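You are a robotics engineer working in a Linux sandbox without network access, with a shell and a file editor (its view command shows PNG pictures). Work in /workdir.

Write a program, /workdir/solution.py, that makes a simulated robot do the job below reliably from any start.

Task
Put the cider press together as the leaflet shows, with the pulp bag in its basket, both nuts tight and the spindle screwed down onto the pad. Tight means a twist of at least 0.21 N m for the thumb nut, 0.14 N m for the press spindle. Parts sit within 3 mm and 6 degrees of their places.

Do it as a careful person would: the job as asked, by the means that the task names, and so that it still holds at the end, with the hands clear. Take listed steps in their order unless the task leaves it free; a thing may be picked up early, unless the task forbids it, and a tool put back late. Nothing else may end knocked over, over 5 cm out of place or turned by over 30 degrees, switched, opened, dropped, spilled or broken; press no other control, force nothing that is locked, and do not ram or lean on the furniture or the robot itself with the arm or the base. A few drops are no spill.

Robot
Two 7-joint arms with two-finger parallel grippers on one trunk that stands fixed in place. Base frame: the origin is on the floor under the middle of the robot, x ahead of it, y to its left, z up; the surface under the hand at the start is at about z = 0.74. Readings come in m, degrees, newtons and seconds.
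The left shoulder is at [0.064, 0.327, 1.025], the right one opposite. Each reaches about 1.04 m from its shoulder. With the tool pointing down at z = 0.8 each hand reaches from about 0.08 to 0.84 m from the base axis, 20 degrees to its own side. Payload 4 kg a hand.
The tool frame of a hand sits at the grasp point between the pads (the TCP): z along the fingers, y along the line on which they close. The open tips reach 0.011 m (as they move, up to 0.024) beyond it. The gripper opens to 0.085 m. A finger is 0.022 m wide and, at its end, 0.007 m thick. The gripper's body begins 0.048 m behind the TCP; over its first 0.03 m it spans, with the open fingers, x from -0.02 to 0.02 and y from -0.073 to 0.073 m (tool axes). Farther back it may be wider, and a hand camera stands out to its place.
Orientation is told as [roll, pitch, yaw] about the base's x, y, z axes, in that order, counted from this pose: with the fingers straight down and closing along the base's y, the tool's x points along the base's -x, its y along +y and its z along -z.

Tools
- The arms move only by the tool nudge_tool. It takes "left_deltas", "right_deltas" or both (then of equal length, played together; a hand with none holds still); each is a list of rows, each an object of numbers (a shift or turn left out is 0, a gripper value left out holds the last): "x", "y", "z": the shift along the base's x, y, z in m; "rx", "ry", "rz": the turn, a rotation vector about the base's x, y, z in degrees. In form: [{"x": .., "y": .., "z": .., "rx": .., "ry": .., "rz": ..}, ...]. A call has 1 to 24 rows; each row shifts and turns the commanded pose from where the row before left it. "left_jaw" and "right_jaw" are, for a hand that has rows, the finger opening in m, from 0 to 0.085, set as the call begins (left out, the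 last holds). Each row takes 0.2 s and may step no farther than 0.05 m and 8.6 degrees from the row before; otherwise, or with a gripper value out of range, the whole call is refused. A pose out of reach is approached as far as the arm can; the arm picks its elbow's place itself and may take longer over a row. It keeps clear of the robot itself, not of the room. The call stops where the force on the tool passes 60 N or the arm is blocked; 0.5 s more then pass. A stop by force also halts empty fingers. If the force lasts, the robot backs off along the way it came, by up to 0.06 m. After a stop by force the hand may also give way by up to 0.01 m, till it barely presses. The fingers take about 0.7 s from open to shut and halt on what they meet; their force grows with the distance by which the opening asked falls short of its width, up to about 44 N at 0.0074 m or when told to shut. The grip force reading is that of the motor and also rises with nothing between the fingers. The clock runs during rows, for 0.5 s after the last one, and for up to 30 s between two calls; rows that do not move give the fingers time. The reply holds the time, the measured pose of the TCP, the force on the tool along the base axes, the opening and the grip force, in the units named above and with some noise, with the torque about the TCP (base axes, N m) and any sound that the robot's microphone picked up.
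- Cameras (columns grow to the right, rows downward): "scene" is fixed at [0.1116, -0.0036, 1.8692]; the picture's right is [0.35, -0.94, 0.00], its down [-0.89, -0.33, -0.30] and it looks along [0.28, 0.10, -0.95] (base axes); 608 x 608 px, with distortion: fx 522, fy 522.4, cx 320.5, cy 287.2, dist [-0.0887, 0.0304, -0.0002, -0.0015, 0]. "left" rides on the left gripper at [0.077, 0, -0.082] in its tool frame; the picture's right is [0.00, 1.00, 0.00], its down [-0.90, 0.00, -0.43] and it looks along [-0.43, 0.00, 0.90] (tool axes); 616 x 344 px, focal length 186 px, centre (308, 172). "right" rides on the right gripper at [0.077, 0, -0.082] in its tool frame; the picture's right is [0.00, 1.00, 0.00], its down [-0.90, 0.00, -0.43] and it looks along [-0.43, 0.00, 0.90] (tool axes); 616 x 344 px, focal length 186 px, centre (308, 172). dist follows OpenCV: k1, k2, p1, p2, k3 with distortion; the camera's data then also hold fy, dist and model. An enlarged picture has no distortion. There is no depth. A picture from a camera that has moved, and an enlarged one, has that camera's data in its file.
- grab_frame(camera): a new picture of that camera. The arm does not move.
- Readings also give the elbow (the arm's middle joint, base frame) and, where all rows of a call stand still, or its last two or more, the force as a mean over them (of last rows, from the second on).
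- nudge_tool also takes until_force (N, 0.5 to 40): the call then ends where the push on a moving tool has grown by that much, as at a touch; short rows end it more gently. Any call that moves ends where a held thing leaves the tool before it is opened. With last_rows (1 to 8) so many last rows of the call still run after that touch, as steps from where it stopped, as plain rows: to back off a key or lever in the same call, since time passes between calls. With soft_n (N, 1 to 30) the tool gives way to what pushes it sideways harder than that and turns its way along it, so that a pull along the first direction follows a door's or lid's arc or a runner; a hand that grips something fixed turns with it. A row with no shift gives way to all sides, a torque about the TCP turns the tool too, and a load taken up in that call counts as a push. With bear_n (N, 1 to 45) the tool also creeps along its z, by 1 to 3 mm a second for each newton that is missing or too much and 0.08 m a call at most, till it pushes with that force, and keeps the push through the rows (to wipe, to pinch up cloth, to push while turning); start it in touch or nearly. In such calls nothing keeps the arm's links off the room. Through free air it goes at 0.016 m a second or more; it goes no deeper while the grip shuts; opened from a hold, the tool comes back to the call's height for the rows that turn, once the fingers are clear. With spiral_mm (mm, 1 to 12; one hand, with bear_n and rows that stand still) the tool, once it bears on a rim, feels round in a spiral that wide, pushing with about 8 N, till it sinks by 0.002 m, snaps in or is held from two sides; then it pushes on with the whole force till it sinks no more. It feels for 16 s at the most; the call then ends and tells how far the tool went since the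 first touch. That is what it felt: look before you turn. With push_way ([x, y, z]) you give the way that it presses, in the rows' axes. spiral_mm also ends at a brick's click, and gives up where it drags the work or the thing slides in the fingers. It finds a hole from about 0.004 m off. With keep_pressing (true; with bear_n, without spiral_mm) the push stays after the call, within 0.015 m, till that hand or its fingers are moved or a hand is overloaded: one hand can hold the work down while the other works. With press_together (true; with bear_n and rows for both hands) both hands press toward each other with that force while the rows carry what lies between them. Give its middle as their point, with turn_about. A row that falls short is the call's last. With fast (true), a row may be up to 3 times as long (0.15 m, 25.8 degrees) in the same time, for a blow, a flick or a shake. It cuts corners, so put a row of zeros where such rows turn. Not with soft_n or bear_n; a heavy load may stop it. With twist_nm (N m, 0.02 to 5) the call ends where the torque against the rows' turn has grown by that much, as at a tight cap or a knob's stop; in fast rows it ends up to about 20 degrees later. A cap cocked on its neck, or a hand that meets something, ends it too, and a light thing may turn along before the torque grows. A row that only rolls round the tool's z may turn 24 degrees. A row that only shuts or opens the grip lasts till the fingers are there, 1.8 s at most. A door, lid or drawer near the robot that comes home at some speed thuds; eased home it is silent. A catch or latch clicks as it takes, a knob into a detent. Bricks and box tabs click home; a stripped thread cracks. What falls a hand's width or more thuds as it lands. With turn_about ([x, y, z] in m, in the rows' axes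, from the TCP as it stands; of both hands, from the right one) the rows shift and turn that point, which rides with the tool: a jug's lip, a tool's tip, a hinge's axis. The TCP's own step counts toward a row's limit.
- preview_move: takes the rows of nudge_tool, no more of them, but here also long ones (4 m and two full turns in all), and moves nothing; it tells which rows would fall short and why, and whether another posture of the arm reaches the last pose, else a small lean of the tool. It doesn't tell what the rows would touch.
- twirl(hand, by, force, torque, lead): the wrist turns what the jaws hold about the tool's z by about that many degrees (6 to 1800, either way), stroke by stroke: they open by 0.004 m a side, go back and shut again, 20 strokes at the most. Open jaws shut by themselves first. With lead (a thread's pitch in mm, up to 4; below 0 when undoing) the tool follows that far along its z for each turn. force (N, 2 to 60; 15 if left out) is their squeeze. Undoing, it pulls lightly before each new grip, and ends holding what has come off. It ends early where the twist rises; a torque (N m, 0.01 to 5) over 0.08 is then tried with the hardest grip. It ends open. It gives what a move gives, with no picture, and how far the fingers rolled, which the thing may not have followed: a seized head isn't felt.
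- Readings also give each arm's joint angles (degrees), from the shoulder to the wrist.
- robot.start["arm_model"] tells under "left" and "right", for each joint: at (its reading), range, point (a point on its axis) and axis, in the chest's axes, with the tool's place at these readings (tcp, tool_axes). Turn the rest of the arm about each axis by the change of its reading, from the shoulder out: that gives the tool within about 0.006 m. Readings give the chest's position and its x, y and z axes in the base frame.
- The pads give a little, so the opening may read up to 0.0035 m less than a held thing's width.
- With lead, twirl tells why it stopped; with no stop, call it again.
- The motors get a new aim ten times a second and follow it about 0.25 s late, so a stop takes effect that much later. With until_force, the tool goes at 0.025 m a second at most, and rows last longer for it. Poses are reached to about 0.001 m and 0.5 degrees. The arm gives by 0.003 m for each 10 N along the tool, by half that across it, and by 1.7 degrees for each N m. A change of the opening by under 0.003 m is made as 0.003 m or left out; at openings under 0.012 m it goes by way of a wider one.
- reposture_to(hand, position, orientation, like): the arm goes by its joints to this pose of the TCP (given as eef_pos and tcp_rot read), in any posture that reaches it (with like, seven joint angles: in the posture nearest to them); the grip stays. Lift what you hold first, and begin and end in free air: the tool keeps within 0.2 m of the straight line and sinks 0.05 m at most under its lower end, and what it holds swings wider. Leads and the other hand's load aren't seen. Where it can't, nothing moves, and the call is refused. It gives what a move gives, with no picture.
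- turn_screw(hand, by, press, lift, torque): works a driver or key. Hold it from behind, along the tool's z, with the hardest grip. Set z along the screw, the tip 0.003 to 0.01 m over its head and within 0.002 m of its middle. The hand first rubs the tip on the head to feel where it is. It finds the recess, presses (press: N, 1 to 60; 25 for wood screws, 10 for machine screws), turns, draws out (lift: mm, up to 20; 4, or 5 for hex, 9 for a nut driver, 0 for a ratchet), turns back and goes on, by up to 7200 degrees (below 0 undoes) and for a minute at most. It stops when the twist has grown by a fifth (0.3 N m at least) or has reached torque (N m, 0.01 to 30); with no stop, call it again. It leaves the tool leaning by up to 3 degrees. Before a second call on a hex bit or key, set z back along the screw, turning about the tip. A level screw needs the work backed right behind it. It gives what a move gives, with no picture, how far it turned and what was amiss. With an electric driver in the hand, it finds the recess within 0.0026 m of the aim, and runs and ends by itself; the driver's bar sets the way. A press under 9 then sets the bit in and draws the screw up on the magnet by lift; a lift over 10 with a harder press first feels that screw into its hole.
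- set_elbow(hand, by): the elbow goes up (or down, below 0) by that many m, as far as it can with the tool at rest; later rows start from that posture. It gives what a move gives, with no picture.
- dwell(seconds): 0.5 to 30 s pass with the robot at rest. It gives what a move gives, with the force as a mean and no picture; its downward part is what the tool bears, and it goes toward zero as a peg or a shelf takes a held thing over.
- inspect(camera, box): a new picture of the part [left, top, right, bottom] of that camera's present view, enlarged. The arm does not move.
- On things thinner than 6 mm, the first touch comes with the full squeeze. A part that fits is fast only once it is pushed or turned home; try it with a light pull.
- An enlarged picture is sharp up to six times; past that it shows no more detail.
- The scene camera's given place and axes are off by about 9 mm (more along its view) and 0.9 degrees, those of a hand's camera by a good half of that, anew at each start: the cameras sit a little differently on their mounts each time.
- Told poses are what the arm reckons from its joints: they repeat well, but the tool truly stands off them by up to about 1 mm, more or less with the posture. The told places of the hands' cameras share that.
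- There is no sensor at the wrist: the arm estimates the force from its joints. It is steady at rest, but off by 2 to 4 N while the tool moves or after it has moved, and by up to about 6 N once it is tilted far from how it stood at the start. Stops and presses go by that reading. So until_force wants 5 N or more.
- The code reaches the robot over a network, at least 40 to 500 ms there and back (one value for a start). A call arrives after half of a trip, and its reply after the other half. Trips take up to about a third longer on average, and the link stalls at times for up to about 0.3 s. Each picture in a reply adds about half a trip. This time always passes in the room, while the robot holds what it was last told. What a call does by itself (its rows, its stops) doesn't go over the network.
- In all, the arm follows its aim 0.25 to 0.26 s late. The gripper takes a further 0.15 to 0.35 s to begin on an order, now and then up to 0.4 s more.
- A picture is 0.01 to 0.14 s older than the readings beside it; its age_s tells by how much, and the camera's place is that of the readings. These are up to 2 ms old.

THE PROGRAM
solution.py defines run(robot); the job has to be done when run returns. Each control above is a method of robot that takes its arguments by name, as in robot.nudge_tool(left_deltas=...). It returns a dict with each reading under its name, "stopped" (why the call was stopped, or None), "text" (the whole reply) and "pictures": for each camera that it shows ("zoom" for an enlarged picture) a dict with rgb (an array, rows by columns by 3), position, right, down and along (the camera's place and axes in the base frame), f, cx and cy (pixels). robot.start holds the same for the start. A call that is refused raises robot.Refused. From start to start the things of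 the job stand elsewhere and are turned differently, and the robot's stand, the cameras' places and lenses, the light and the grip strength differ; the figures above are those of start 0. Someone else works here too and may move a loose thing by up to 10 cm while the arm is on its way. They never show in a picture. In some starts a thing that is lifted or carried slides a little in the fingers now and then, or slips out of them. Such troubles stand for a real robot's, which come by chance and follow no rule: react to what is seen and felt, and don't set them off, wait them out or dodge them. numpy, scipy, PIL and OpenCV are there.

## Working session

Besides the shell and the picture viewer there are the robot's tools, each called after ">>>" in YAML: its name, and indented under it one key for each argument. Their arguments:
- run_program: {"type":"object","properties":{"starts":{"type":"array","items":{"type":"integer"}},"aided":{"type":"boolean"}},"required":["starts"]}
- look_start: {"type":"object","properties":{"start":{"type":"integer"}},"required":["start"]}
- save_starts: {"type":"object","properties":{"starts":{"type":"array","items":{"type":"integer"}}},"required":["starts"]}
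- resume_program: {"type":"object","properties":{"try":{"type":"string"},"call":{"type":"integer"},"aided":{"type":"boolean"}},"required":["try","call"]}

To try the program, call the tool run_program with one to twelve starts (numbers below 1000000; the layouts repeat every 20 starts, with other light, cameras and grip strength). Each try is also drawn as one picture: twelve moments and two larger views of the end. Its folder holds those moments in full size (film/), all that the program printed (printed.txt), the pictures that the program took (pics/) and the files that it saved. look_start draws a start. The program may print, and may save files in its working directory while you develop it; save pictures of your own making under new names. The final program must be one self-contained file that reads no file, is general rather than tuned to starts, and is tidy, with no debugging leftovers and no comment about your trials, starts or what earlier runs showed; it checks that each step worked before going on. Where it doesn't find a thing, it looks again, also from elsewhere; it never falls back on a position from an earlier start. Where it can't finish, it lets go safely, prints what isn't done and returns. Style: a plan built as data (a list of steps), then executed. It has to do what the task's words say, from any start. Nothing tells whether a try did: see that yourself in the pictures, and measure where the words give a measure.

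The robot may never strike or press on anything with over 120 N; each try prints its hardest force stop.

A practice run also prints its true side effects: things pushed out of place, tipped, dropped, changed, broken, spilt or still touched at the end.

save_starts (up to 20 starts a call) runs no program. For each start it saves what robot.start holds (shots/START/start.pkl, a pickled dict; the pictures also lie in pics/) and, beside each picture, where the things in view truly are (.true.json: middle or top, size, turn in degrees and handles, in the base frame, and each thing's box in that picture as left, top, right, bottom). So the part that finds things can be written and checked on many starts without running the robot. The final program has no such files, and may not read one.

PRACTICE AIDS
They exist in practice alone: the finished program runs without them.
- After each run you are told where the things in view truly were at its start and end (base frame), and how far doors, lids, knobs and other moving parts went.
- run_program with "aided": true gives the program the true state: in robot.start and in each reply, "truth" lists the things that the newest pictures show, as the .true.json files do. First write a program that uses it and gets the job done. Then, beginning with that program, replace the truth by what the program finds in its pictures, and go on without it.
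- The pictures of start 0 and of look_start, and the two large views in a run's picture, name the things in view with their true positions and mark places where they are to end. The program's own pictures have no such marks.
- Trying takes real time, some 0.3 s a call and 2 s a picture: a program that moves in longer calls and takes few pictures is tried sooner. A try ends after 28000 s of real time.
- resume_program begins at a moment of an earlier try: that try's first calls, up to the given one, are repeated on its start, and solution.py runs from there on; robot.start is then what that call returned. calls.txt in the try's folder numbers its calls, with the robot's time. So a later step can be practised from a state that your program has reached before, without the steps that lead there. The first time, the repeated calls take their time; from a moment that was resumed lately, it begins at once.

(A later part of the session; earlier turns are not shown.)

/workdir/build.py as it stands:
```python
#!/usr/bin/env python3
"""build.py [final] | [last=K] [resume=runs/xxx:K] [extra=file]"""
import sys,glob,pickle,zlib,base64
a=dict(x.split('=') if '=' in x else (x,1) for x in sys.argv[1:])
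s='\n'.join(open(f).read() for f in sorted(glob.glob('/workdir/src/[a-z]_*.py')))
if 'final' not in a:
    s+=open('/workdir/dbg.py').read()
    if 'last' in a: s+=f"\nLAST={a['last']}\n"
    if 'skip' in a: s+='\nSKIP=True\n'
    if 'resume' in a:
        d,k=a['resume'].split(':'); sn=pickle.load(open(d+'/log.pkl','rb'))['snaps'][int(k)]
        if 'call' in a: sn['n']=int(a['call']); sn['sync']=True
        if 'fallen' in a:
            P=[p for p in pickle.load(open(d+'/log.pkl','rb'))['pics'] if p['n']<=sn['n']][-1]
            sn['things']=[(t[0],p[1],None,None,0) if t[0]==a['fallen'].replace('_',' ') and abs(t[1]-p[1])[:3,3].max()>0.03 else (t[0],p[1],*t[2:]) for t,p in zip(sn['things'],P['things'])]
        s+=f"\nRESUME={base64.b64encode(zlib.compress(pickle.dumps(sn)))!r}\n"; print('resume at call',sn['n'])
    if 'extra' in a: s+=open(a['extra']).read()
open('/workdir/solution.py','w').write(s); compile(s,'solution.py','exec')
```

View /workdir/tmp/o.png

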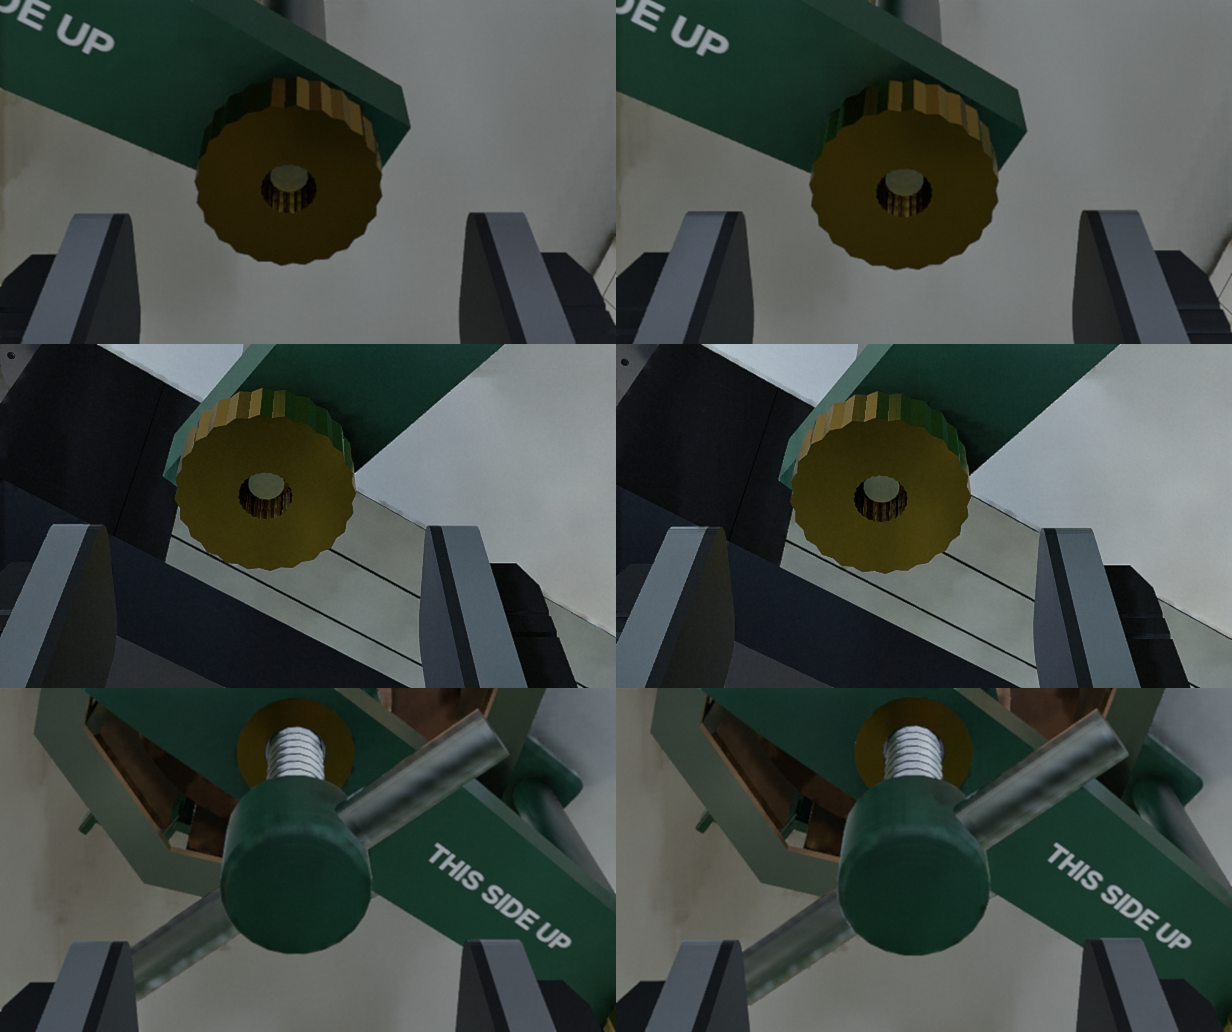

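>>> run_program:
  starts: [149,150,151,152,153,154,155,156,157,158,159,160]

```text
start 149: the program ran to its end; ended at 1550 s after 651 calls; force stops 0; side effects: none; picture: runs/052_start149/film.png
truly, at the start (base frame, m): press base middle [0.356, 0.057, 0.831], turned -95.0 degrees; pocket ring middle [0.338, 0.3, 0.752], turned -73.0 degrees; stave middle [0.488, 0.454, 0.792], turned -92.0 degrees; stave middle [0.486, 0.388, 0.792], turned -92.0 degrees; stave middle [0.485, 0.322, 0.792], turned -92.0 degrees; stave middle [0.483, 0.256, 0.792], turned -92.0 degrees; stave middle [0.533, 0.453, 0.792], turned -92.0 degrees; stave middle [0.531, 0.387, 0.792], turned -92.0 degrees; stave middle [0.53, 0.321, 0.792], turned -92.0 degrees; stave middle [0.528, 0.255, 0.792], turned -92.0 degrees; top hoop middle [0.345, -0.196, 0.75], turned -95.0 degrees; pulp bag middle [0.386, 0.484, 0.784], turned 156.0 degrees; pressing plate middle [0.419, -0.454, 0.755], turned -73.0 degrees; pressure pad middle [0.327, -0.326, 0.748], turned -164.0 degrees; cross beam middle [0.593, -0.37, 0.748], turned -63.0 degrees; thumb nut middle [0.492, -0.123, 0.747], turned 78.0 degrees
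truly, at the end (base frame, m): press base middle [0.356, 0.057, 0.831], turned -95.0 degrees; pocket ring middle [0.367, 0.056, 0.788], turned -141.0 degrees; stave middle [0.341, 0.008, 0.826], turned -28.0 degrees; stave middle [0.319, 0.082, 0.826], turned -118.0 degrees; stave middle [0.392, 0.103, 0.826], turned -29.0 degrees; stave middle [0.414, 0.03, 0.826], turned -118.0 degrees; stave middle [0.382, 0.003, 0.826], turned 17.0 degrees; stave middle [0.315, 0.04, 0.826], turned -73.0 degrees; stave middle [0.351, 0.107, 0.826], turned 17.0 degrees; stave middle [0.419, 0.071, 0.826], turned -73.0 degrees; top hoop middle [0.367, 0.055, 0.864], turned -96.0 degrees; pulp bag middle [0.366, 0.057, 0.826], turned 133.0 degrees; pressing plate middle [0.367, 0.056, 0.863], turned -3.0 degrees; pressure pad middle [0.367, 0.056, 0.88], turned -125.0 degrees; cross beam middle [0.367, 0.057, 0.904], turned 85.0 degrees; thumb nut middle [0.356, -0.062, 0.919], turned 177.0 degrees
The press is put together.

start 150: the program ran to its end; ended at 1742 s after 1067 calls; force stops 0; side effects: none; picture: runs/052_start150/film.png
truly, at the start (base frame, m): press base middle [0.433, 0.052, 0.831], turned 161.0 degrees; pocket ring middle [0.367, 0.337, 0.752], turned -97.0 degrees; stave middle [0.488, 0.444, 0.792], turned -89.0 degrees; stave middle [0.489, 0.378, 0.792], turned -89.0 degrees; stave middle [0.49, 0.312, 0.792], turned -89.0 degrees; stave middle [0.491, 0.246, 0.792], turned -89.0 degrees; stave middle [0.533, 0.445, 0.792], turned -89.0 degrees; stave middle [0.534, 0.379, 0.792], turned -89.0 degrees; stave middle [0.535, 0.313, 0.792], turned -89.0 degrees; stave middle [0.536, 0.247, 0.792], turned -89.0 degrees;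 top hoop middle [0.361, -0.181, 0.75], turned -92.0 degrees; pulp bag middle [0.702, 0.372, 0.784], turned -87.0 degrees; pressing plate middle [0.385, -0.414, 0.755], turned -177.0 degrees; pressure pad middle [0.484, -0.189, 0.748], turned -43.0 degrees; cross beam middle [0.616, -0.248, 0.748], turned -91.0 degrees; thumb nut middle [0.492, -0.272, 0.747], turned 118.0 degrees
truly, at the end (base frame, m): press base middle [0.433, 0.052, 0.831], turned 161.0 degrees; pocket ring middle [0.429, 0.042, 0.788], turned 161.0 degrees; stave middle [0.472, 0.446, 0.792], turned -91.0 degrees; stave middle [0.429, 0.044, 0.796], turned -128.0 degrees; stave middle [0.465, 0.082, 0.826], turned -42.0 degrees; stave middle [0.469, 0.005, 0.826], turned -132.0 degrees; stave middle [0.516, 0.445, 0.792], turned -91.0 degrees; stave middle [0.356, 0.207, 0.786], turned -45.0 degrees; stave middle [0.426, 0.096, 0.826], turned -177.0 degrees; stave middle [0.483, 0.045, 0.826], turned -87.0 degrees; top hoop middle [0.361, -0.181, 0.75], turned -92.0 degrees; pulp bag middle [0.702, 0.372, 0.784], turned -87.0 degrees; pressing plate middle [0.385, -0.414, 0.755], turned -177.0 degrees; pressure pad middle [0.484, -0.189, 0.748], turned -43.0 degrees; cross beam middle [0.616, -0.248, 0.748], turned -91.0 degrees; thumb nut middle [0.492, -0.272, 0.747], turned 118.0 degrees
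set the pocket ring round the boss: the pocket ring does not sit right
stand stave 3 in its pocket: the stave does not sit right
stand stave 4 in its pocket: the stave slipped out of the fingers
stand stave 5 in its pocket: the stave does not go into its place
stand stave 5 in its pocket: the stave does not go into its place
stand stave 6 in its pocket: the stave does not go into its place
stand stave 6 in its pocket: the stave does not go into its place
stand stave 6 in its pocket: the stave does not go into its place
stand stave 6 in its pocket: the stave does not go into its place
stand stave 6 in its pocket: the stave does not go into its place
Stopped: the stave does not go into its place. Not done: stand stave 6 in its pocket; stand stave 7 in its pocket; stand stave 8 in its pocket; set the top hoop on the staves; put the pulp bag in the basket; lay the pressing plate on the bag; set the pressure pad on the plate; lay the cross beam over the studs; start the first thumb nut on its thread; tighten the first thumb nut; start the second thumb nut on its thread; tighten the second thumb nut; start the spindle on its thread; tighten the spindle; take the hands away

start 151: the program ran to its end; ended at 1852 s after 707 calls; force stops 0; side effects: none; picture: runs/052_start151/film.png
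truly, at the start (base frame, m): press base middle [0.432, -0.05, 0.831], turned 174.0 degrees; pocket ring middle [0.287, 0.214, 0.752], turned 9.0 degrees; stave middle [0.423, 0.391, 0.792], turned -76.0 degrees; stave middle [0.44, 0.327, 0.792], turned -76.0 degrees; stave middle [0.456, 0.264, 0.792], turned -76.0 degrees; stave middle [0.473, 0.2, 0.792], turned -76.0 degrees; stave middle [0.467, 0.403, 0.792], turned -76.0 degrees; stave middle [0.483, 0.339, 0.792], turned -76.0 degrees; stave middle [0.5, 0.275, 0.792], turned -76.0 degrees; stave middle [0.516, 0.211, 0.792], turned -76.0 degrees; top hoop middle [0.309, -0.341, 0.75], turned -15.0 degrees; pulp bag middle [0.311, 0.383, 0.784], turned 19.0 degrees; pressing plate middle [0.32, -0.546, 0.755], turned 52.0 degrees; pressure pad middle [0.364, -0.205, 0.748], turned -180.0 degrees; cross beam middle [0.503, -0.379, 0.748], turned -90.0 degrees; thumb nut middle [0.442, -0.44, 0.747], turned -3.0 degrees
truly, at the end (base frame, m): press base middle [0.431, -0.05, 0.831], turned 174.0 degrees; pocket ring middle [0.431, -0.062, 0.788], turned -5.0 degrees; stave middle [0.448, -0.113, 0.826], turned -162.0 degrees; stave middle [0.38, -0.078, 0.826], turned -72.0 degrees; stave middle [0.414, -0.011, 0.826], turned 18.0 degrees; stave middle [0.482, -0.046, 0.826], turned -72.0 degrees; stave middle [0.479, -0.087, 0.826], turned -117.0 degrees; stave middle [0.406, -0.11, 0.826], turned -27.0 degrees; stave middle [0.383, -0.037, 0.826], turned -117.0 degrees; stave middle [0.455, -0.014, 0.826], turned -27.0 degrees; top hoop middle [0.431, -0.062, 0.864], turned 40.0 degrees; pulp bag middle [0.43, -0.061, 0.826], turned -32.0 degrees; pressing plate middle [0.43, -0.062, 0.863], turned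 121.0 degrees; pressure pad middle [0.43, -0.062, 0.88], turned -140.0 degrees; cross beam middle [0.431, -0.061, 0.904], turned 174.0 degrees; thumb nut middle [0.313, -0.05, 0.919], turned 150.0 degrees
The press is put together.

start 152: the program ran to its end; ended at 1424 s after 669 calls; force stops 0; side effects: none; picture: runs/052_start152/film.png
truly, at the start (base frame, m): press base middle [0.495, 0.001, 0.831], turned -94.0 degrees; pocket ring middle [0.397, 0.248, 0.752], turned -94.0 degrees; stave middle [0.555, 0.413, 0.792], turned -95.0 degrees; stave middle [0.549, 0.348, 0.792], turned -95.0 degrees; stave middle [0.543, 0.282, 0.792], turned -95.0 degrees; stave middle [0.537, 0.216, 0.792], turned -95.0 degrees; stave middle [0.6, 0.409, 0.792], turned -95.0 degrees; stave middle [0.594, 0.344, 0.792], turned -95.0 degrees; stave middle [0.588, 0.278, 0.792], turned -95.0 degrees; stave middle [0.582, 0.212, 0.792], turned -95.0 degrees; top hoop middle [0.406, -0.246, 0.75], turned -107.0 degrees; pulp bag middle [0.42, 0.45, 0.784], turned -149.0 degrees; pressing plate middle [0.41, -0.429, 0.755], turned 42.0 degrees; pressure pad middle [0.58, -0.225, 0.748], turned 142.0 degrees; cross beam middle [0.658, -0.308, 0.748], turned -85.0 degrees; thumb nut middle [0.336, -0.069, 0.747], turned 90.0 degrees
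truly, at the end (base frame, m): press base middle [0.495, 0.001, 0.831], turned -94.0 degrees; pocket ring middle [0.506, -0.001, 0.788], turned -138.0 degrees; stave middle [0.524, -0.051, 0.826], turned 19.0 degrees; stave middle [0.455, -0.019, 0.826], turned -71.0 degrees; stave middle [0.489, 0.05, 0.826], turned 19.0 degrees; stave middle [0.53, 0.048, 0.826], turned 154.0 degrees; stave middle [0.555, -0.025, 0.826], turned -116.0 degrees; stave middle [0.483, -0.05, 0.826], turned -26.0 degrees; stave middle [0.458, 0.022, 0.826], turned -116.0 degrees; stave middle [0.557, 0.016, 0.826], turned -71.0 degrees; top hoop middle [0.506, -0.001, 0.864], turned -94.0 degrees; pulp bag middle [0.506, 0.0, 0.826], turned 148.0 degrees; pressing plate middle [0.506, 0.0, 0.863], turned 83.0 degrees; pressure pad middle [0.505, 0.0, 0.88], turned 169.0 degrees; cross beam middle [0.507, 0.001, 0.904], turned -93.0 degrees; thumb nut middle [0.514, 0.118, 0.919], turned 165.0 degrees
The press is put together.

start 153: the program ran to its end; ended at 1593 s after 669 calls; force stops 0; side effects: none; picture: runs/052_start153/film.png
truly, at the start (base frame, m): press base middle [0.393, 0.101, 0.831], turned 10.0 degrees; pocket ring middle [0.33, 0.395, 0.752], turned 168.0 degrees; stave middle [0.473, 0.54, 0.792], turned -87.0 degrees; stave middle [0.476, 0.474, 0.792], turned -87.0 degrees; stave middle [0.48, 0.408, 0.792], turned -87.0 degrees; stave middle [0.484, 0.342, 0.792], turned -87.0 degrees; stave middle [0.518, 0.543, 0.792], turned -87.0 degrees; stave middle [0.521, 0.477, 0.792], turned -87.0 degrees; stave middle [0.525, 0.411, 0.792], turned -87.0 degrees; stave middle [0.529, 0.345, 0.792], turned -87.0 degrees; top hoop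 middle [0.38, -0.137, 0.75], turned 108.0 degrees; pulp bag middle [0.276, 0.551, 0.784], turned -160.0 degrees; pressing plate middle [0.331, -0.381, 0.755], turned 45.0 degrees; pressure pad middle [0.619, 0.013, 0.748], turned 26.0 degrees; cross beam middle [0.553, -0.19, 0.748], turned -95.0 degrees; thumb nut middle [0.623, -0.155, 0.747], turned 37.0 degrees
truly, at the end (base frame, m): press base middle [0.393, 0.101, 0.831], turned 10.0 degrees; pocket ring middle [0.391, 0.112, 0.788], turned 101.0 degrees; stave middle [0.379, 0.058, 0.826], turned -12.0 degrees; stave middle [0.338, 0.123, 0.826], turned -102.0 degrees; stave middle [0.402, 0.164, 0.826], turned -12.0 degrees; stave middle [0.443, 0.1, 0.826], turned -102.0 degrees; stave middle [0.42, 0.066, 0.826], turned -147.0 degrees; stave middle [0.345, 0.082, 0.826], turned -57.0 degrees; stave middle [0.361, 0.156, 0.826], turned 33.0 degrees; stave middle [0.436, 0.14, 0.826], turned -57.0 degrees; top hoop middle [0.39, 0.111, 0.864], turned 146.0 degrees; pulp bag middle [0.391, 0.112, 0.826], turned 120.0 degrees; pressing plate middle [0.39, 0.112, 0.863], turned 115.0 degrees; pressure pad middle [0.39, 0.112, 0.88], turned 21.0 degrees; cross beam middle [0.391, 0.112, 0.904], turned -169.0 degrees; thumb nut middle [0.507, 0.133, 0.919], turned 101.0 degrees
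stand stave 3 in its pocket: the stave slipped out of the fingers
The press is put together.

start 154: the program ran to its end; ended at 1812 s after 702 calls; force stops 0; side effects: none; picture: runs/052_start154/film.png
truly, at the start (base frame, m): press base middle [0.409, -0.054, 0.831], turned -91.0 degrees; pocket ring middle [0.302, 0.235, 0.752], turned -84.0 degrees; stave middle [0.473, 0.376, 0.792], turned -88.0 degrees; stave middle [0.476, 0.31, 0.792], turned -88.0 degrees; stave middle [0.478, 0.244, 0.792], turned -88.0 degrees; stave middle [0.481, 0.178, 0.792], turned -88.0 degrees; stave middle [0.518, 0.378, 0.792], turned -88.0 degrees; stave middle [0.521, 0.312, 0.792], turned -88.0 degrees; stave middle [0.523, 0.246, 0.792], turned -88.0 degrees; stave middle [0.526, 0.18, 0.792], turned -88.0 degrees; top hoop middle [0.265, -0.285, 0.75], turned 6.0 degrees; pulp bag middle [0.274, 0.402, 0.784], turned 30.0 degrees; pressing plate middle [0.369, -0.462, 0.755], turned -68.0 degrees; pressure pad middle [0.414, -0.273, 0.748], turned 16.0 degrees; cross beam middle [0.557, -0.342, 0.748], turned -84.0 degrees; thumb nut middle [0.263, -0.119, 0.747], turned 78.0 degrees
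truly, at the end (base frame, m): press base middle [0.409, -0.054, 0.831], turned -91.0 degrees; pocket ring middle [0.422, -0.055, 0.788], turned -136.0 degrees; stave middle [0.401, -0.104, 0.826], turned -23.0 degrees; stave middle [0.372, -0.033, 0.826], turned -113.0 degrees; stave middle [0.443, -0.005, 0.826], turned -23.0 degrees; stave middle [0.471, -0.076, 0.826], turned -113.0 degrees; stave middle [0.442, -0.104, 0.826], turned -158.0 degrees; stave middle [0.372, -0.075, 0.826], turned -69.0 degrees; stave middle [0.401, -0.005, 0.826], turned -158.0 degrees; stave middle [0.471, -0.035, 0.826], turned -68.0 degrees; top hoop middle [0.422, -0.054, 0.864], turned 44.0 degrees; pulp bag middle [0.422, -0.054, 0.826], turned -45.0 degrees; pressing plate middle [0.421, -0.054, 0.863], turned -9.0 degrees; pressure pad middle [0.421, -0.054, 0.88], turned 46.0 degrees; cross beam middle [0.421, -0.054, 0.904], turned -91.0 degrees; thumb nut middle [0.422, 0.064, 0.919], turned -176.0 degrees
lay the cross beam over the studs: the cross beam slipped out of the fingers
The press is put together.

start 155: the program ran to its end; ended at 1468 s after 646 calls; force stops 0; side effects: none; picture: runs/052_start155/film.png
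truly, at the start (base frame, m): press base middle [0.445, 0.099, 0.831], turned -90.0 degrees; pocket ring middle [0.304, 0.34, 0.752], turned -90.0 degrees; stave middle [0.455, 0.547, 0.792], turned -92.0 degrees; stave middle [0.453, 0.481, 0.792], turned -92.0 degrees; stave middle [0.451, 0.415, 0.792], turned -92.0 degrees; stave middle [0.449, 0.349, 0.792], turned -92.0 degrees; stave middle [0.5, 0.546, 0.792], turned -92.0 degrees; stave middle [0.498, 0.48, 0.792], turned -92.0 degrees; stave middle [0.496, 0.414, 0.792], turned -92.0 degrees; stave middle [0.494, 0.348, 0.792], turned -92.0 degrees; top hoop middle [0.293, -0.151, 0.75], turned -92.0 degrees; pulp bag middle [0.343, 0.565, 0.784], turned -148.0 degrees; pressing plate middle [0.258, -0.311, 0.755], turned 165.0 degrees; pressure pad middle [0.438, -0.152, 0.748], turned 77.0 degrees; cross beam middle [0.53, -0.239, 0.748], turned -97.0 degrees; thumb nut middle [0.459, -0.344, 0.747], turned 80.0 degrees
truly, at the end (base frame, m): press base middle [0.445, 0.099, 0.831], turned -90.0 degrees; pocket ring middle [0.457, 0.099, 0.788], turned -134.0 degrees; stave middle [0.437, 0.048, 0.826], turned 158.0 degrees; stave middle [0.406, 0.118, 0.826], turned -112.0 degrees; stave middle [0.436, 0.148, 0.826], turned 23.0 degrees; stave middle [0.506, 0.12, 0.826], turned -66.0 degrees; stave middle [0.479, 0.049, 0.826], turned -157.0 degrees; stave middle [0.408, 0.077, 0.826], turned -67.0 degrees; stave middle [0.477, 0.149, 0.826], turned -21.0 degrees; stave middle [0.507, 0.078, 0.826], turned -112.0 degrees; top hoop middle [0.457, 0.098, 0.864], turned -89.0 degrees; pulp bag middle [0.456, 0.099, 0.826], turned 137.0 degrees; pressing plate middle [0.457, 0.099, 0.863], turned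 -165.0 degrees; pressure pad middle [0.457, 0.099, 0.88], turned 106.0 degrees; cross beam middle [0.456, 0.099, 0.904], turned -90.0 degrees; thumb nut middle [0.457, -0.019, 0.919], turned -153.0 degrees
The press is put together.

start 156: the program ran to its end; ended at 1460 s after 718 calls; force stops 0; side effects: none; picture: runs/052_start156/film.png
truly, at the start (base frame, m): press base middle [0.43, -0.002, 0.831], turned -92.0 degrees; pocket ring middle [0.308, 0.221, 0.752], turned -90.0 degrees; stave middle [0.463, 0.429, 0.792], turned -100.0 degrees; stave middle [0.452, 0.364, 0.792], turned -100.0 degrees; stave middle [0.44, 0.299, 0.792], turned -100.0 degrees; stave middle [0.429, 0.234, 0.792], turned -100.0 degrees; stave middle [0.508, 0.421, 0.792], turned -100.0 degrees; stave middle [0.496, 0.356, 0.792], turned -100.0 degrees; stave middle [0.484, 0.291, 0.792], turned -100.0 degrees; stave middle [0.473, 0.226, 0.792], turned -100.0 degrees; top hoop middle [0.281, -0.24, 0.75], turned -99.0 degrees; pulp bag middle [0.306, 0.417, 0.784], turned 88.0 degrees; pressing plate middle [0.337, -0.489, 0.755], turned -95.0 degrees; pressure pad middle [0.266, 0.072, 0.748], turned 165.0 degrees; cross beam middle [0.454, -0.356, 0.748], turned -85.0 degrees; thumb nut middle [0.277, -0.39, 0.747], turned -146.0 degrees
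truly, at the end (base frame, m): press base middle [0.429, -0.002, 0.831], turned -92.0 degrees; pocket ring middle [0.441, -0.003, 0.788], turned 178.0 degrees; stave middle [0.391, -0.022, 0.826], turned -69.0 degrees; stave middle [0.392, 0.019, 0.826], turned -114.0 degrees; stave middle [0.463, 0.046, 0.826], turned -24.0 degrees; stave middle [0.49, -0.025, 0.826], turned -114.0 degrees; stave middle [0.419, -0.052, 0.826], turned -25.0 degrees; stave middle [0.421, 0.048, 0.826], turned 21.0 degrees; stave middle [0.491, 0.016, 0.826], turned -69.0 degrees; stave middle [0.461, -0.053, 0.826], turned -160.0 degrees; top hoop middle [0.441, -0.002, 0.864], turned -92.0 degrees; pulp bag middle [0.44, -0.002, 0.826], turned 26.0 degrees; pressing plate middle [0.441, -0.001, 0.863], turned -37.0 degrees; pressure pad middle [0.44, -0.002, 0.88], turned 179.0 degrees; cross beam middle [0.442, -0.001, 0.904], turned -92.0 degrees; thumb nut middle [0.437, -0.12, 0.919], turned -10.0 degrees
lay the cross beam over the studs: the fingers met something on their way to the cross beam
start the spindle on its thread: the fingers met something on their way to the spindle
The press is put together.

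start 157: the program ran to its end; ended at 1638 s after 731 calls; force stops 0; side effects: none; picture: runs/052_start157/film.png
truly, at the start (base frame, m): press base middle [0.552, -0.007, 0.831], turned -96.0 degrees; pocket ring middle [0.415, 0.287, 0.752], turned -71.0 degrees; stave middle [0.547, 0.404, 0.792], turned -88.0 degrees; stave middle [0.55, 0.338, 0.792], turned -88.0 degrees; stave middle [0.552, 0.272, 0.792], turned -88.0 degrees; stave middle [0.554, 0.206, 0.792], turned -88.0 degrees; stave middle [0.592, 0.406, 0.792], turned -88.0 degrees; stave middle [0.595, 0.34, 0.792], turned -88.0 degrees; stave middle [0.597, 0.274, 0.792], turned -88.0 degrees; stave middle [0.599, 0.208, 0.792], turned -88.0 degrees; top hoop middle [0.413, -0.253, 0.75], turned -1.0 degrees; pulp bag middle [0.355, 0.447, 0.784], turned 102.0 degrees; pressing plate middle [0.387, -0.421, 0.755], turned 146.0 degrees; pressure pad middle [0.54, -0.488, 0.748], turned -5.0 degrees; cross beam middle [0.619, -0.322, 0.748], turned -88.0 degrees; thumb nut middle [0.764, -0.34, 0.747], turned -152.0 degrees
truly, at the end (base frame, m): press base middle [0.552, -0.007, 0.831], turned -96.0 degrees; pocket ring middle [0.564, -0.008, 0.788], turned -51.0 degrees; stave middle [0.616, 0.006, 0.826], turned -74.0 degrees; stave middle [0.538, -0.056, 0.826], turned -29.0 degrees; stave middle [0.517, 0.017, 0.826], turned -119.0 degrees; stave middle [0.55, 0.043, 0.826], turned -164.0 degrees; stave middle [0.611, -0.035, 0.826], turned -119.0 degrees; stave middle [0.579, -0.06, 0.826], turned 16.0 degrees; stave middle [0.512, -0.023, 0.826], turned -74.0 degrees; stave middle [0.59, 0.039, 0.826], turned 151.0 degrees; top hoop middle [0.564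, -0.008, 0.864], turned 39.0 degrees; pulp bag middle [0.564, -0.009, 0.826], turned 51.0 degrees; pressing plate middle [0.562, -0.008, 0.863], turned -174.0 degrees; pressure pad middle [0.561, -0.008, 0.88], turned 50.0 degrees; cross beam middle [0.563, -0.009, 0.904], turned -96.0 degrees; thumb nut middle [0.552, -0.126, 0.919], turned -106.0 degrees
start the first thumb nut on its thread: the thumb nut is not where it should be
The press is put together.

start 158: the program ran to its end; ended at 1491 s after 627 calls; force stops 0; side effects: none; picture: runs/052_start158/film.png
truly, at the start (base frame, m): press base middle [0.414, 0.1, 0.831], turned -90.0 degrees; pocket ring middle [0.28, 0.376, 0.752], turned 12.0 degrees; stave middle [0.42, 0.543, 0.792], turned -95.0 degrees; stave middle [0.415, 0.477, 0.792], turned -95.0 degrees; stave middle [0.41, 0.412, 0.792], turned -95.0 degrees; stave middle [0.404, 0.346, 0.792], turned -95.0 degrees; stave middle [0.465, 0.54, 0.792], turned -95.0 degrees; stave middle [0.46, 0.474, 0.792], turned -95.0 degrees; stave middle [0.455, 0.408, 0.792], turned -95.0 degrees; stave middle [0.449, 0.342, 0.792], turned -95.0 degrees; top hoop middle [0.324, -0.149, 0.75], turned -101.0 degrees; pulp bag middle [0.291, 0.536, 0.784], turned -123.0 degrees; pressing plate middle [0.335, -0.354, 0.755], turned 177.0 degrees; pressure pad middle [0.468, -0.159, 0.748], turned 18.0 degrees; cross beam middle [0.554, -0.124, 0.748], turned -89.0 degrees; thumb nut middle [0.574, 0.076, 0.747], turned 102.0 degrees
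truly, at the end (base frame, m): press base middle [0.413, 0.1, 0.831], turned -90.0 degrees; pocket ring middle [0.426, 0.1, 0.788], turned 0.0 degrees; stave middle [0.476, 0.08, 0.826], turned -112.0 degrees; stave middle [0.376, 0.079, 0.826], turned 113.0 degrees; stave middle [0.405, 0.15, 0.826], turned 23.0 degrees; stave middle [0.446, 0.15, 0.826], turned -22.0 degrees; stave middle [0.447, 0.05, 0.826], turned 23.0 degrees; stave middle [0.406, 0.05, 0.826], turned -22.0 degrees; stave middle [0.376, 0.12, 0.826], turned -112.0 degrees; stave middle [0.475, 0.121, 0.826], turned -68.0 degrees; top hoop middle [0.426, 0.101, 0.864], turned -89.0 degrees; pulp bag middle [0.424, 0.101, 0.826], turned 162.0 degrees; pressing plate middle [0.425, 0.1, 0.863], turned -123.0 degrees; pressure pad middle [0.425, 0.1, 0.88], turned 48.0 degrees; cross beam middle [0.425, 0.101, 0.904], turned -90.0 degrees; thumb nut middle [0.425, 0.218, 0.919], turned -101.0 degrees
The press is put together.

start 159: the program ran to its end; ended at 1326 s after 617 calls; force stops 0; side effects: none; picture: runs/052_start159/film.png
truly, at the start (base frame, m): press base middle [0.41, -0.033, 0.831], turned -7.0 degrees; pocket ring middle [0.349, 0.28, 0.752], turned -87.0 degrees; stave middle [0.474, 0.441, 0.792], turned -88.0 degrees; stave middle [0.476, 0.375, 0.792], turned -88.0 degrees; stave middle [0.478, 0.309, 0.792], turned -88.0 degrees; stave middle [0.48, 0.243, 0.792], turned -88.0 degrees; stave middle [0.519, 0.443, 0.792], turned -88.0 degrees; stave middle [0.521, 0.377, 0.792], turned -88.0 degrees; stave middle [0.523, 0.311, 0.792], turned -88.0 degrees; stave middle [0.525, 0.245, 0.792], turned -88.0 degrees; top hoop middle [0.327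, -0.317, 0.75], turned 73.0 degrees; pulp bag middle [0.335, 0.433, 0.784], turned -126.0 degrees; pressing plate middle [0.39, -0.528, 0.755], turned -152.0 degrees; pressure pad middle [0.463, -0.268, 0.748], turned -114.0 degrees; cross beam middle [0.613, -0.214, 0.748], turned -94.0 degrees; thumb nut middle [0.581, 0.129, 0.747], turned 174.0 degrees
truly, at the end (base frame, m): press base middle [0.41, -0.033, 0.831], turned -7.0 degrees; pocket ring middle [0.411, -0.023, 0.788], turned -142.0 degrees; stave middle [0.385, -0.069, 0.826], turned -29.0 degrees; stave middle [0.364, 0.003, 0.826], turned -119.0 degrees; stave middle [0.438, 0.024, 0.826], turned -29.0 degrees; stave middle [0.458, -0.049, 0.826], turned -119.0 degrees; stave middle [0.426, -0.074, 0.826], turned 15.0 degrees; stave middle [0.359, -0.038, 0.826], turned -74.0 degrees; stave middle [0.397, 0.029, 0.826], turned 16.0 degrees; stave middle [0.463, -0.009, 0.826], turned -74.0 degrees; top hoop middle [0.41, -0.023, 0.864], turned 128.0 degrees; pulp bag middle [0.41, -0.022, 0.826], turned 167.0 degrees; pressing plate middle [0.411, -0.021, 0.863], turned -84.0 degrees; pressure pad middle [0.411, -0.022, 0.88], turned -76.0 degrees; cross beam middle [0.411, -0.022, 0.904], turned 173.0 degrees; thumb nut middle [0.528, -0.036, 0.919], turned -79.0 degrees
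The press is put together.

start 160: the program ran to its end; ended at 1427 s after 649 calls; force stops 0; side effects: none; picture: runs/052_start160/film.png
truly, at the start (base frame, m): press base middle [0.413, 0.1, 0.831], turned -90.0 degrees; pocket ring middle [0.286, 0.373, 0.752], turned -76.0 degrees; stave middle [0.481, 0.507, 0.792], turned -104.0 degrees; stave middle [0.465, 0.444, 0.792], turned -104.0 degrees; stave middle [0.449, 0.38, 0.792], turned -104.0 degrees; stave middle [0.432, 0.316, 0.792], turned -104.0 degrees; stave middle [0.525, 0.496, 0.792], turned -104.0 degrees; stave middle [0.509, 0.432, 0.792], turned -104.0 degrees; stave middle [0.492, 0.368, 0.792], turned -104.0 degrees; stave middle [0.476, 0.305, 0.792], turned -104.0 degrees; top hoop middle [0.364, -0.138, 0.75], turned -96.0 degrees; pulp bag middle [0.273, 0.518, 0.784], turned 0.0 degrees; pressing plate middle [0.43, -0.383, 0.755], turned 52.0 degrees; pressure pad middle [0.256, 0.187, 0.748], turned -144.0 degrees; cross beam middle [0.571, -0.203, 0.748], turned -84.0 degrees; thumb nut middle [0.297, -0.275, 0.747], turned -77.0 degrees
truly, at the end (base frame, m): press base middle [0.413, 0.1, 0.831], turned -90.0 degrees; pocket ring middle [0.425, 0.1, 0.788], turned -90.0 degrees; stave middle [0.475, 0.078, 0.826], turned 67.0 degrees; stave middle [0.376, 0.079, 0.826], turned 112.0 degrees; stave middle [0.405, 0.149, 0.826], turned 22.0 degrees; stave middle [0.446, 0.15, 0.826], turned 157.0 degrees; stave middle [0.447, 0.05, 0.826], turned -158.0 degrees; stave middle [0.405, 0.049, 0.826], turned 157.0 degrees; stave middle [0.375, 0.12, 0.826], turned -113.0 degrees; stave middle [0.475, 0.12, 0.826], turned 113.0 degrees; top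 hoop middle [0.425, 0.099, 0.864], turned -90.0 degrees; pulp bag middle [0.425, 0.1, 0.826], turned -74.0 degrees; pressing plate middle [0.425, 0.101, 0.863], turned 112.0 degrees; pressure pad middle [0.424, 0.101, 0.88], turned -144.0 degrees; cross beam middle [0.425, 0.101, 0.904], turned -90.0 degrees; thumb nut middle [0.425, -0.018, 0.919], turned 44.0 degrees
The press is put together.
```

View /workdir/runs/052_start150/film.png

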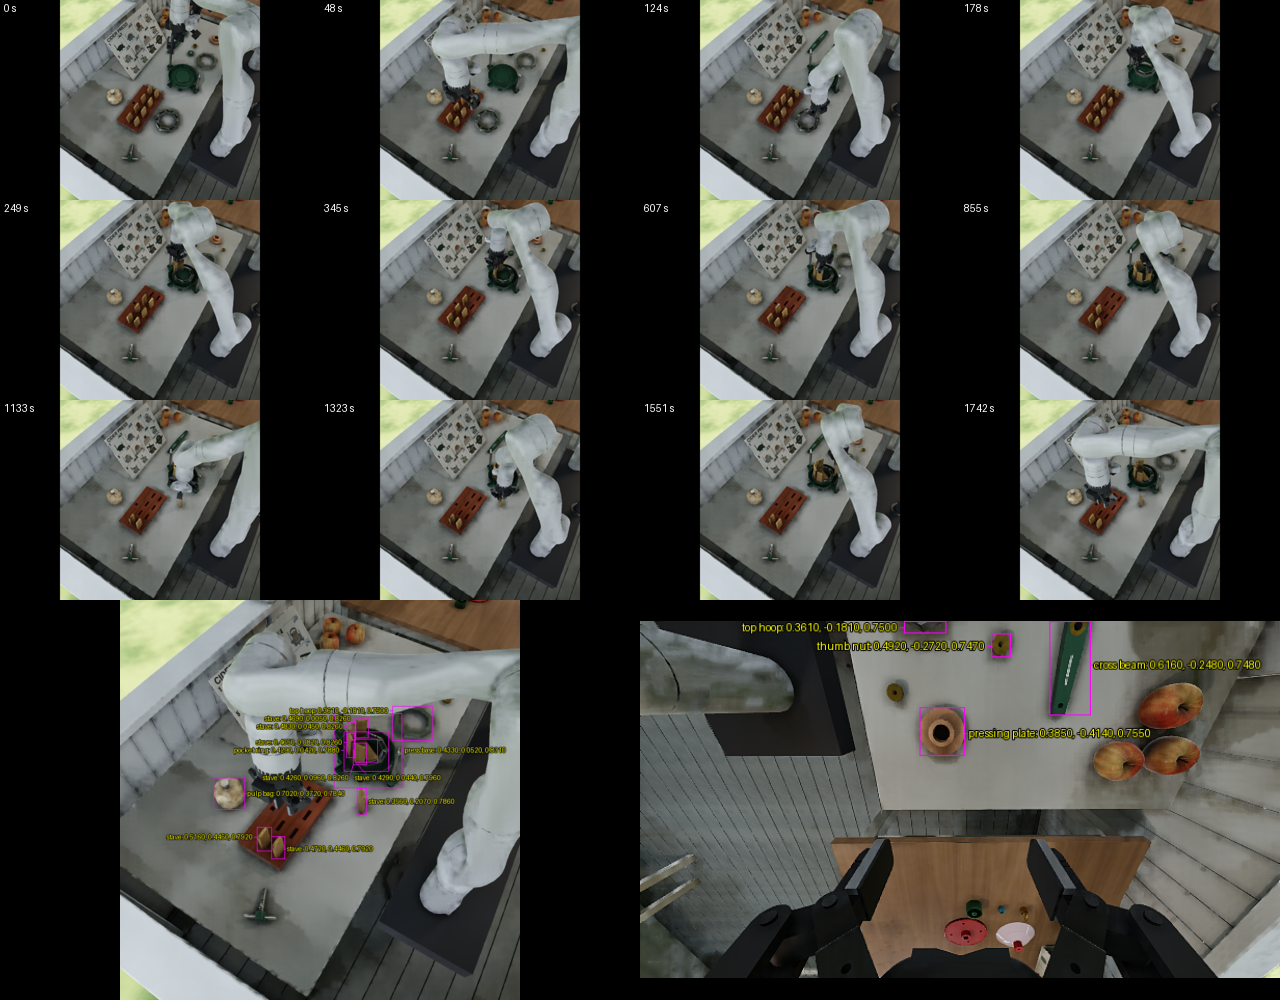

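```bash
cd /workdir
./py build.py; cat L; cat S; ls runs/052_start150/pics | grep -c zoom.png
```

```text
#!/bin/bash
# L run : short log (no plain moves)
sed 's/ q=\[[^]]* \([-0-9]*\)\]/ q7=\1/' runs/$1/log.txt | grep -v inspec | grep -E -v '^#[0-9]+ nudge_ . deltas=[^ ]* (jaw=[0-9.]* )?(until_force=8 )?t=[^S]*$' | cut -c1-${2:-300}
#!/bin/bash
# S run step [width]: short log of one step
awk -v k=$2 '/^STEP/{on=($2==k)} on' runs/$1/log.txt | sed 's/ q=\[[^]]* \([-0-9]*\)\]/ q7=\1/; s/ t=[0-9.]*//; s/nudge_ //; s/deltas=//; s/stopped in row [0-9]* ([a-z]* hand): //; s/until_force/uf/; s/-0\.0\b/0/g; s/0\.0\b/0/g' | grep -v inspec | grep -E -v '^#[0-9]+ . [^ ]* (jaw=[0-9.]* )?(uf=8 )?p=[^S]*$' | sed 's/  */ /g' | cut -c1-${3:-190}
392
```

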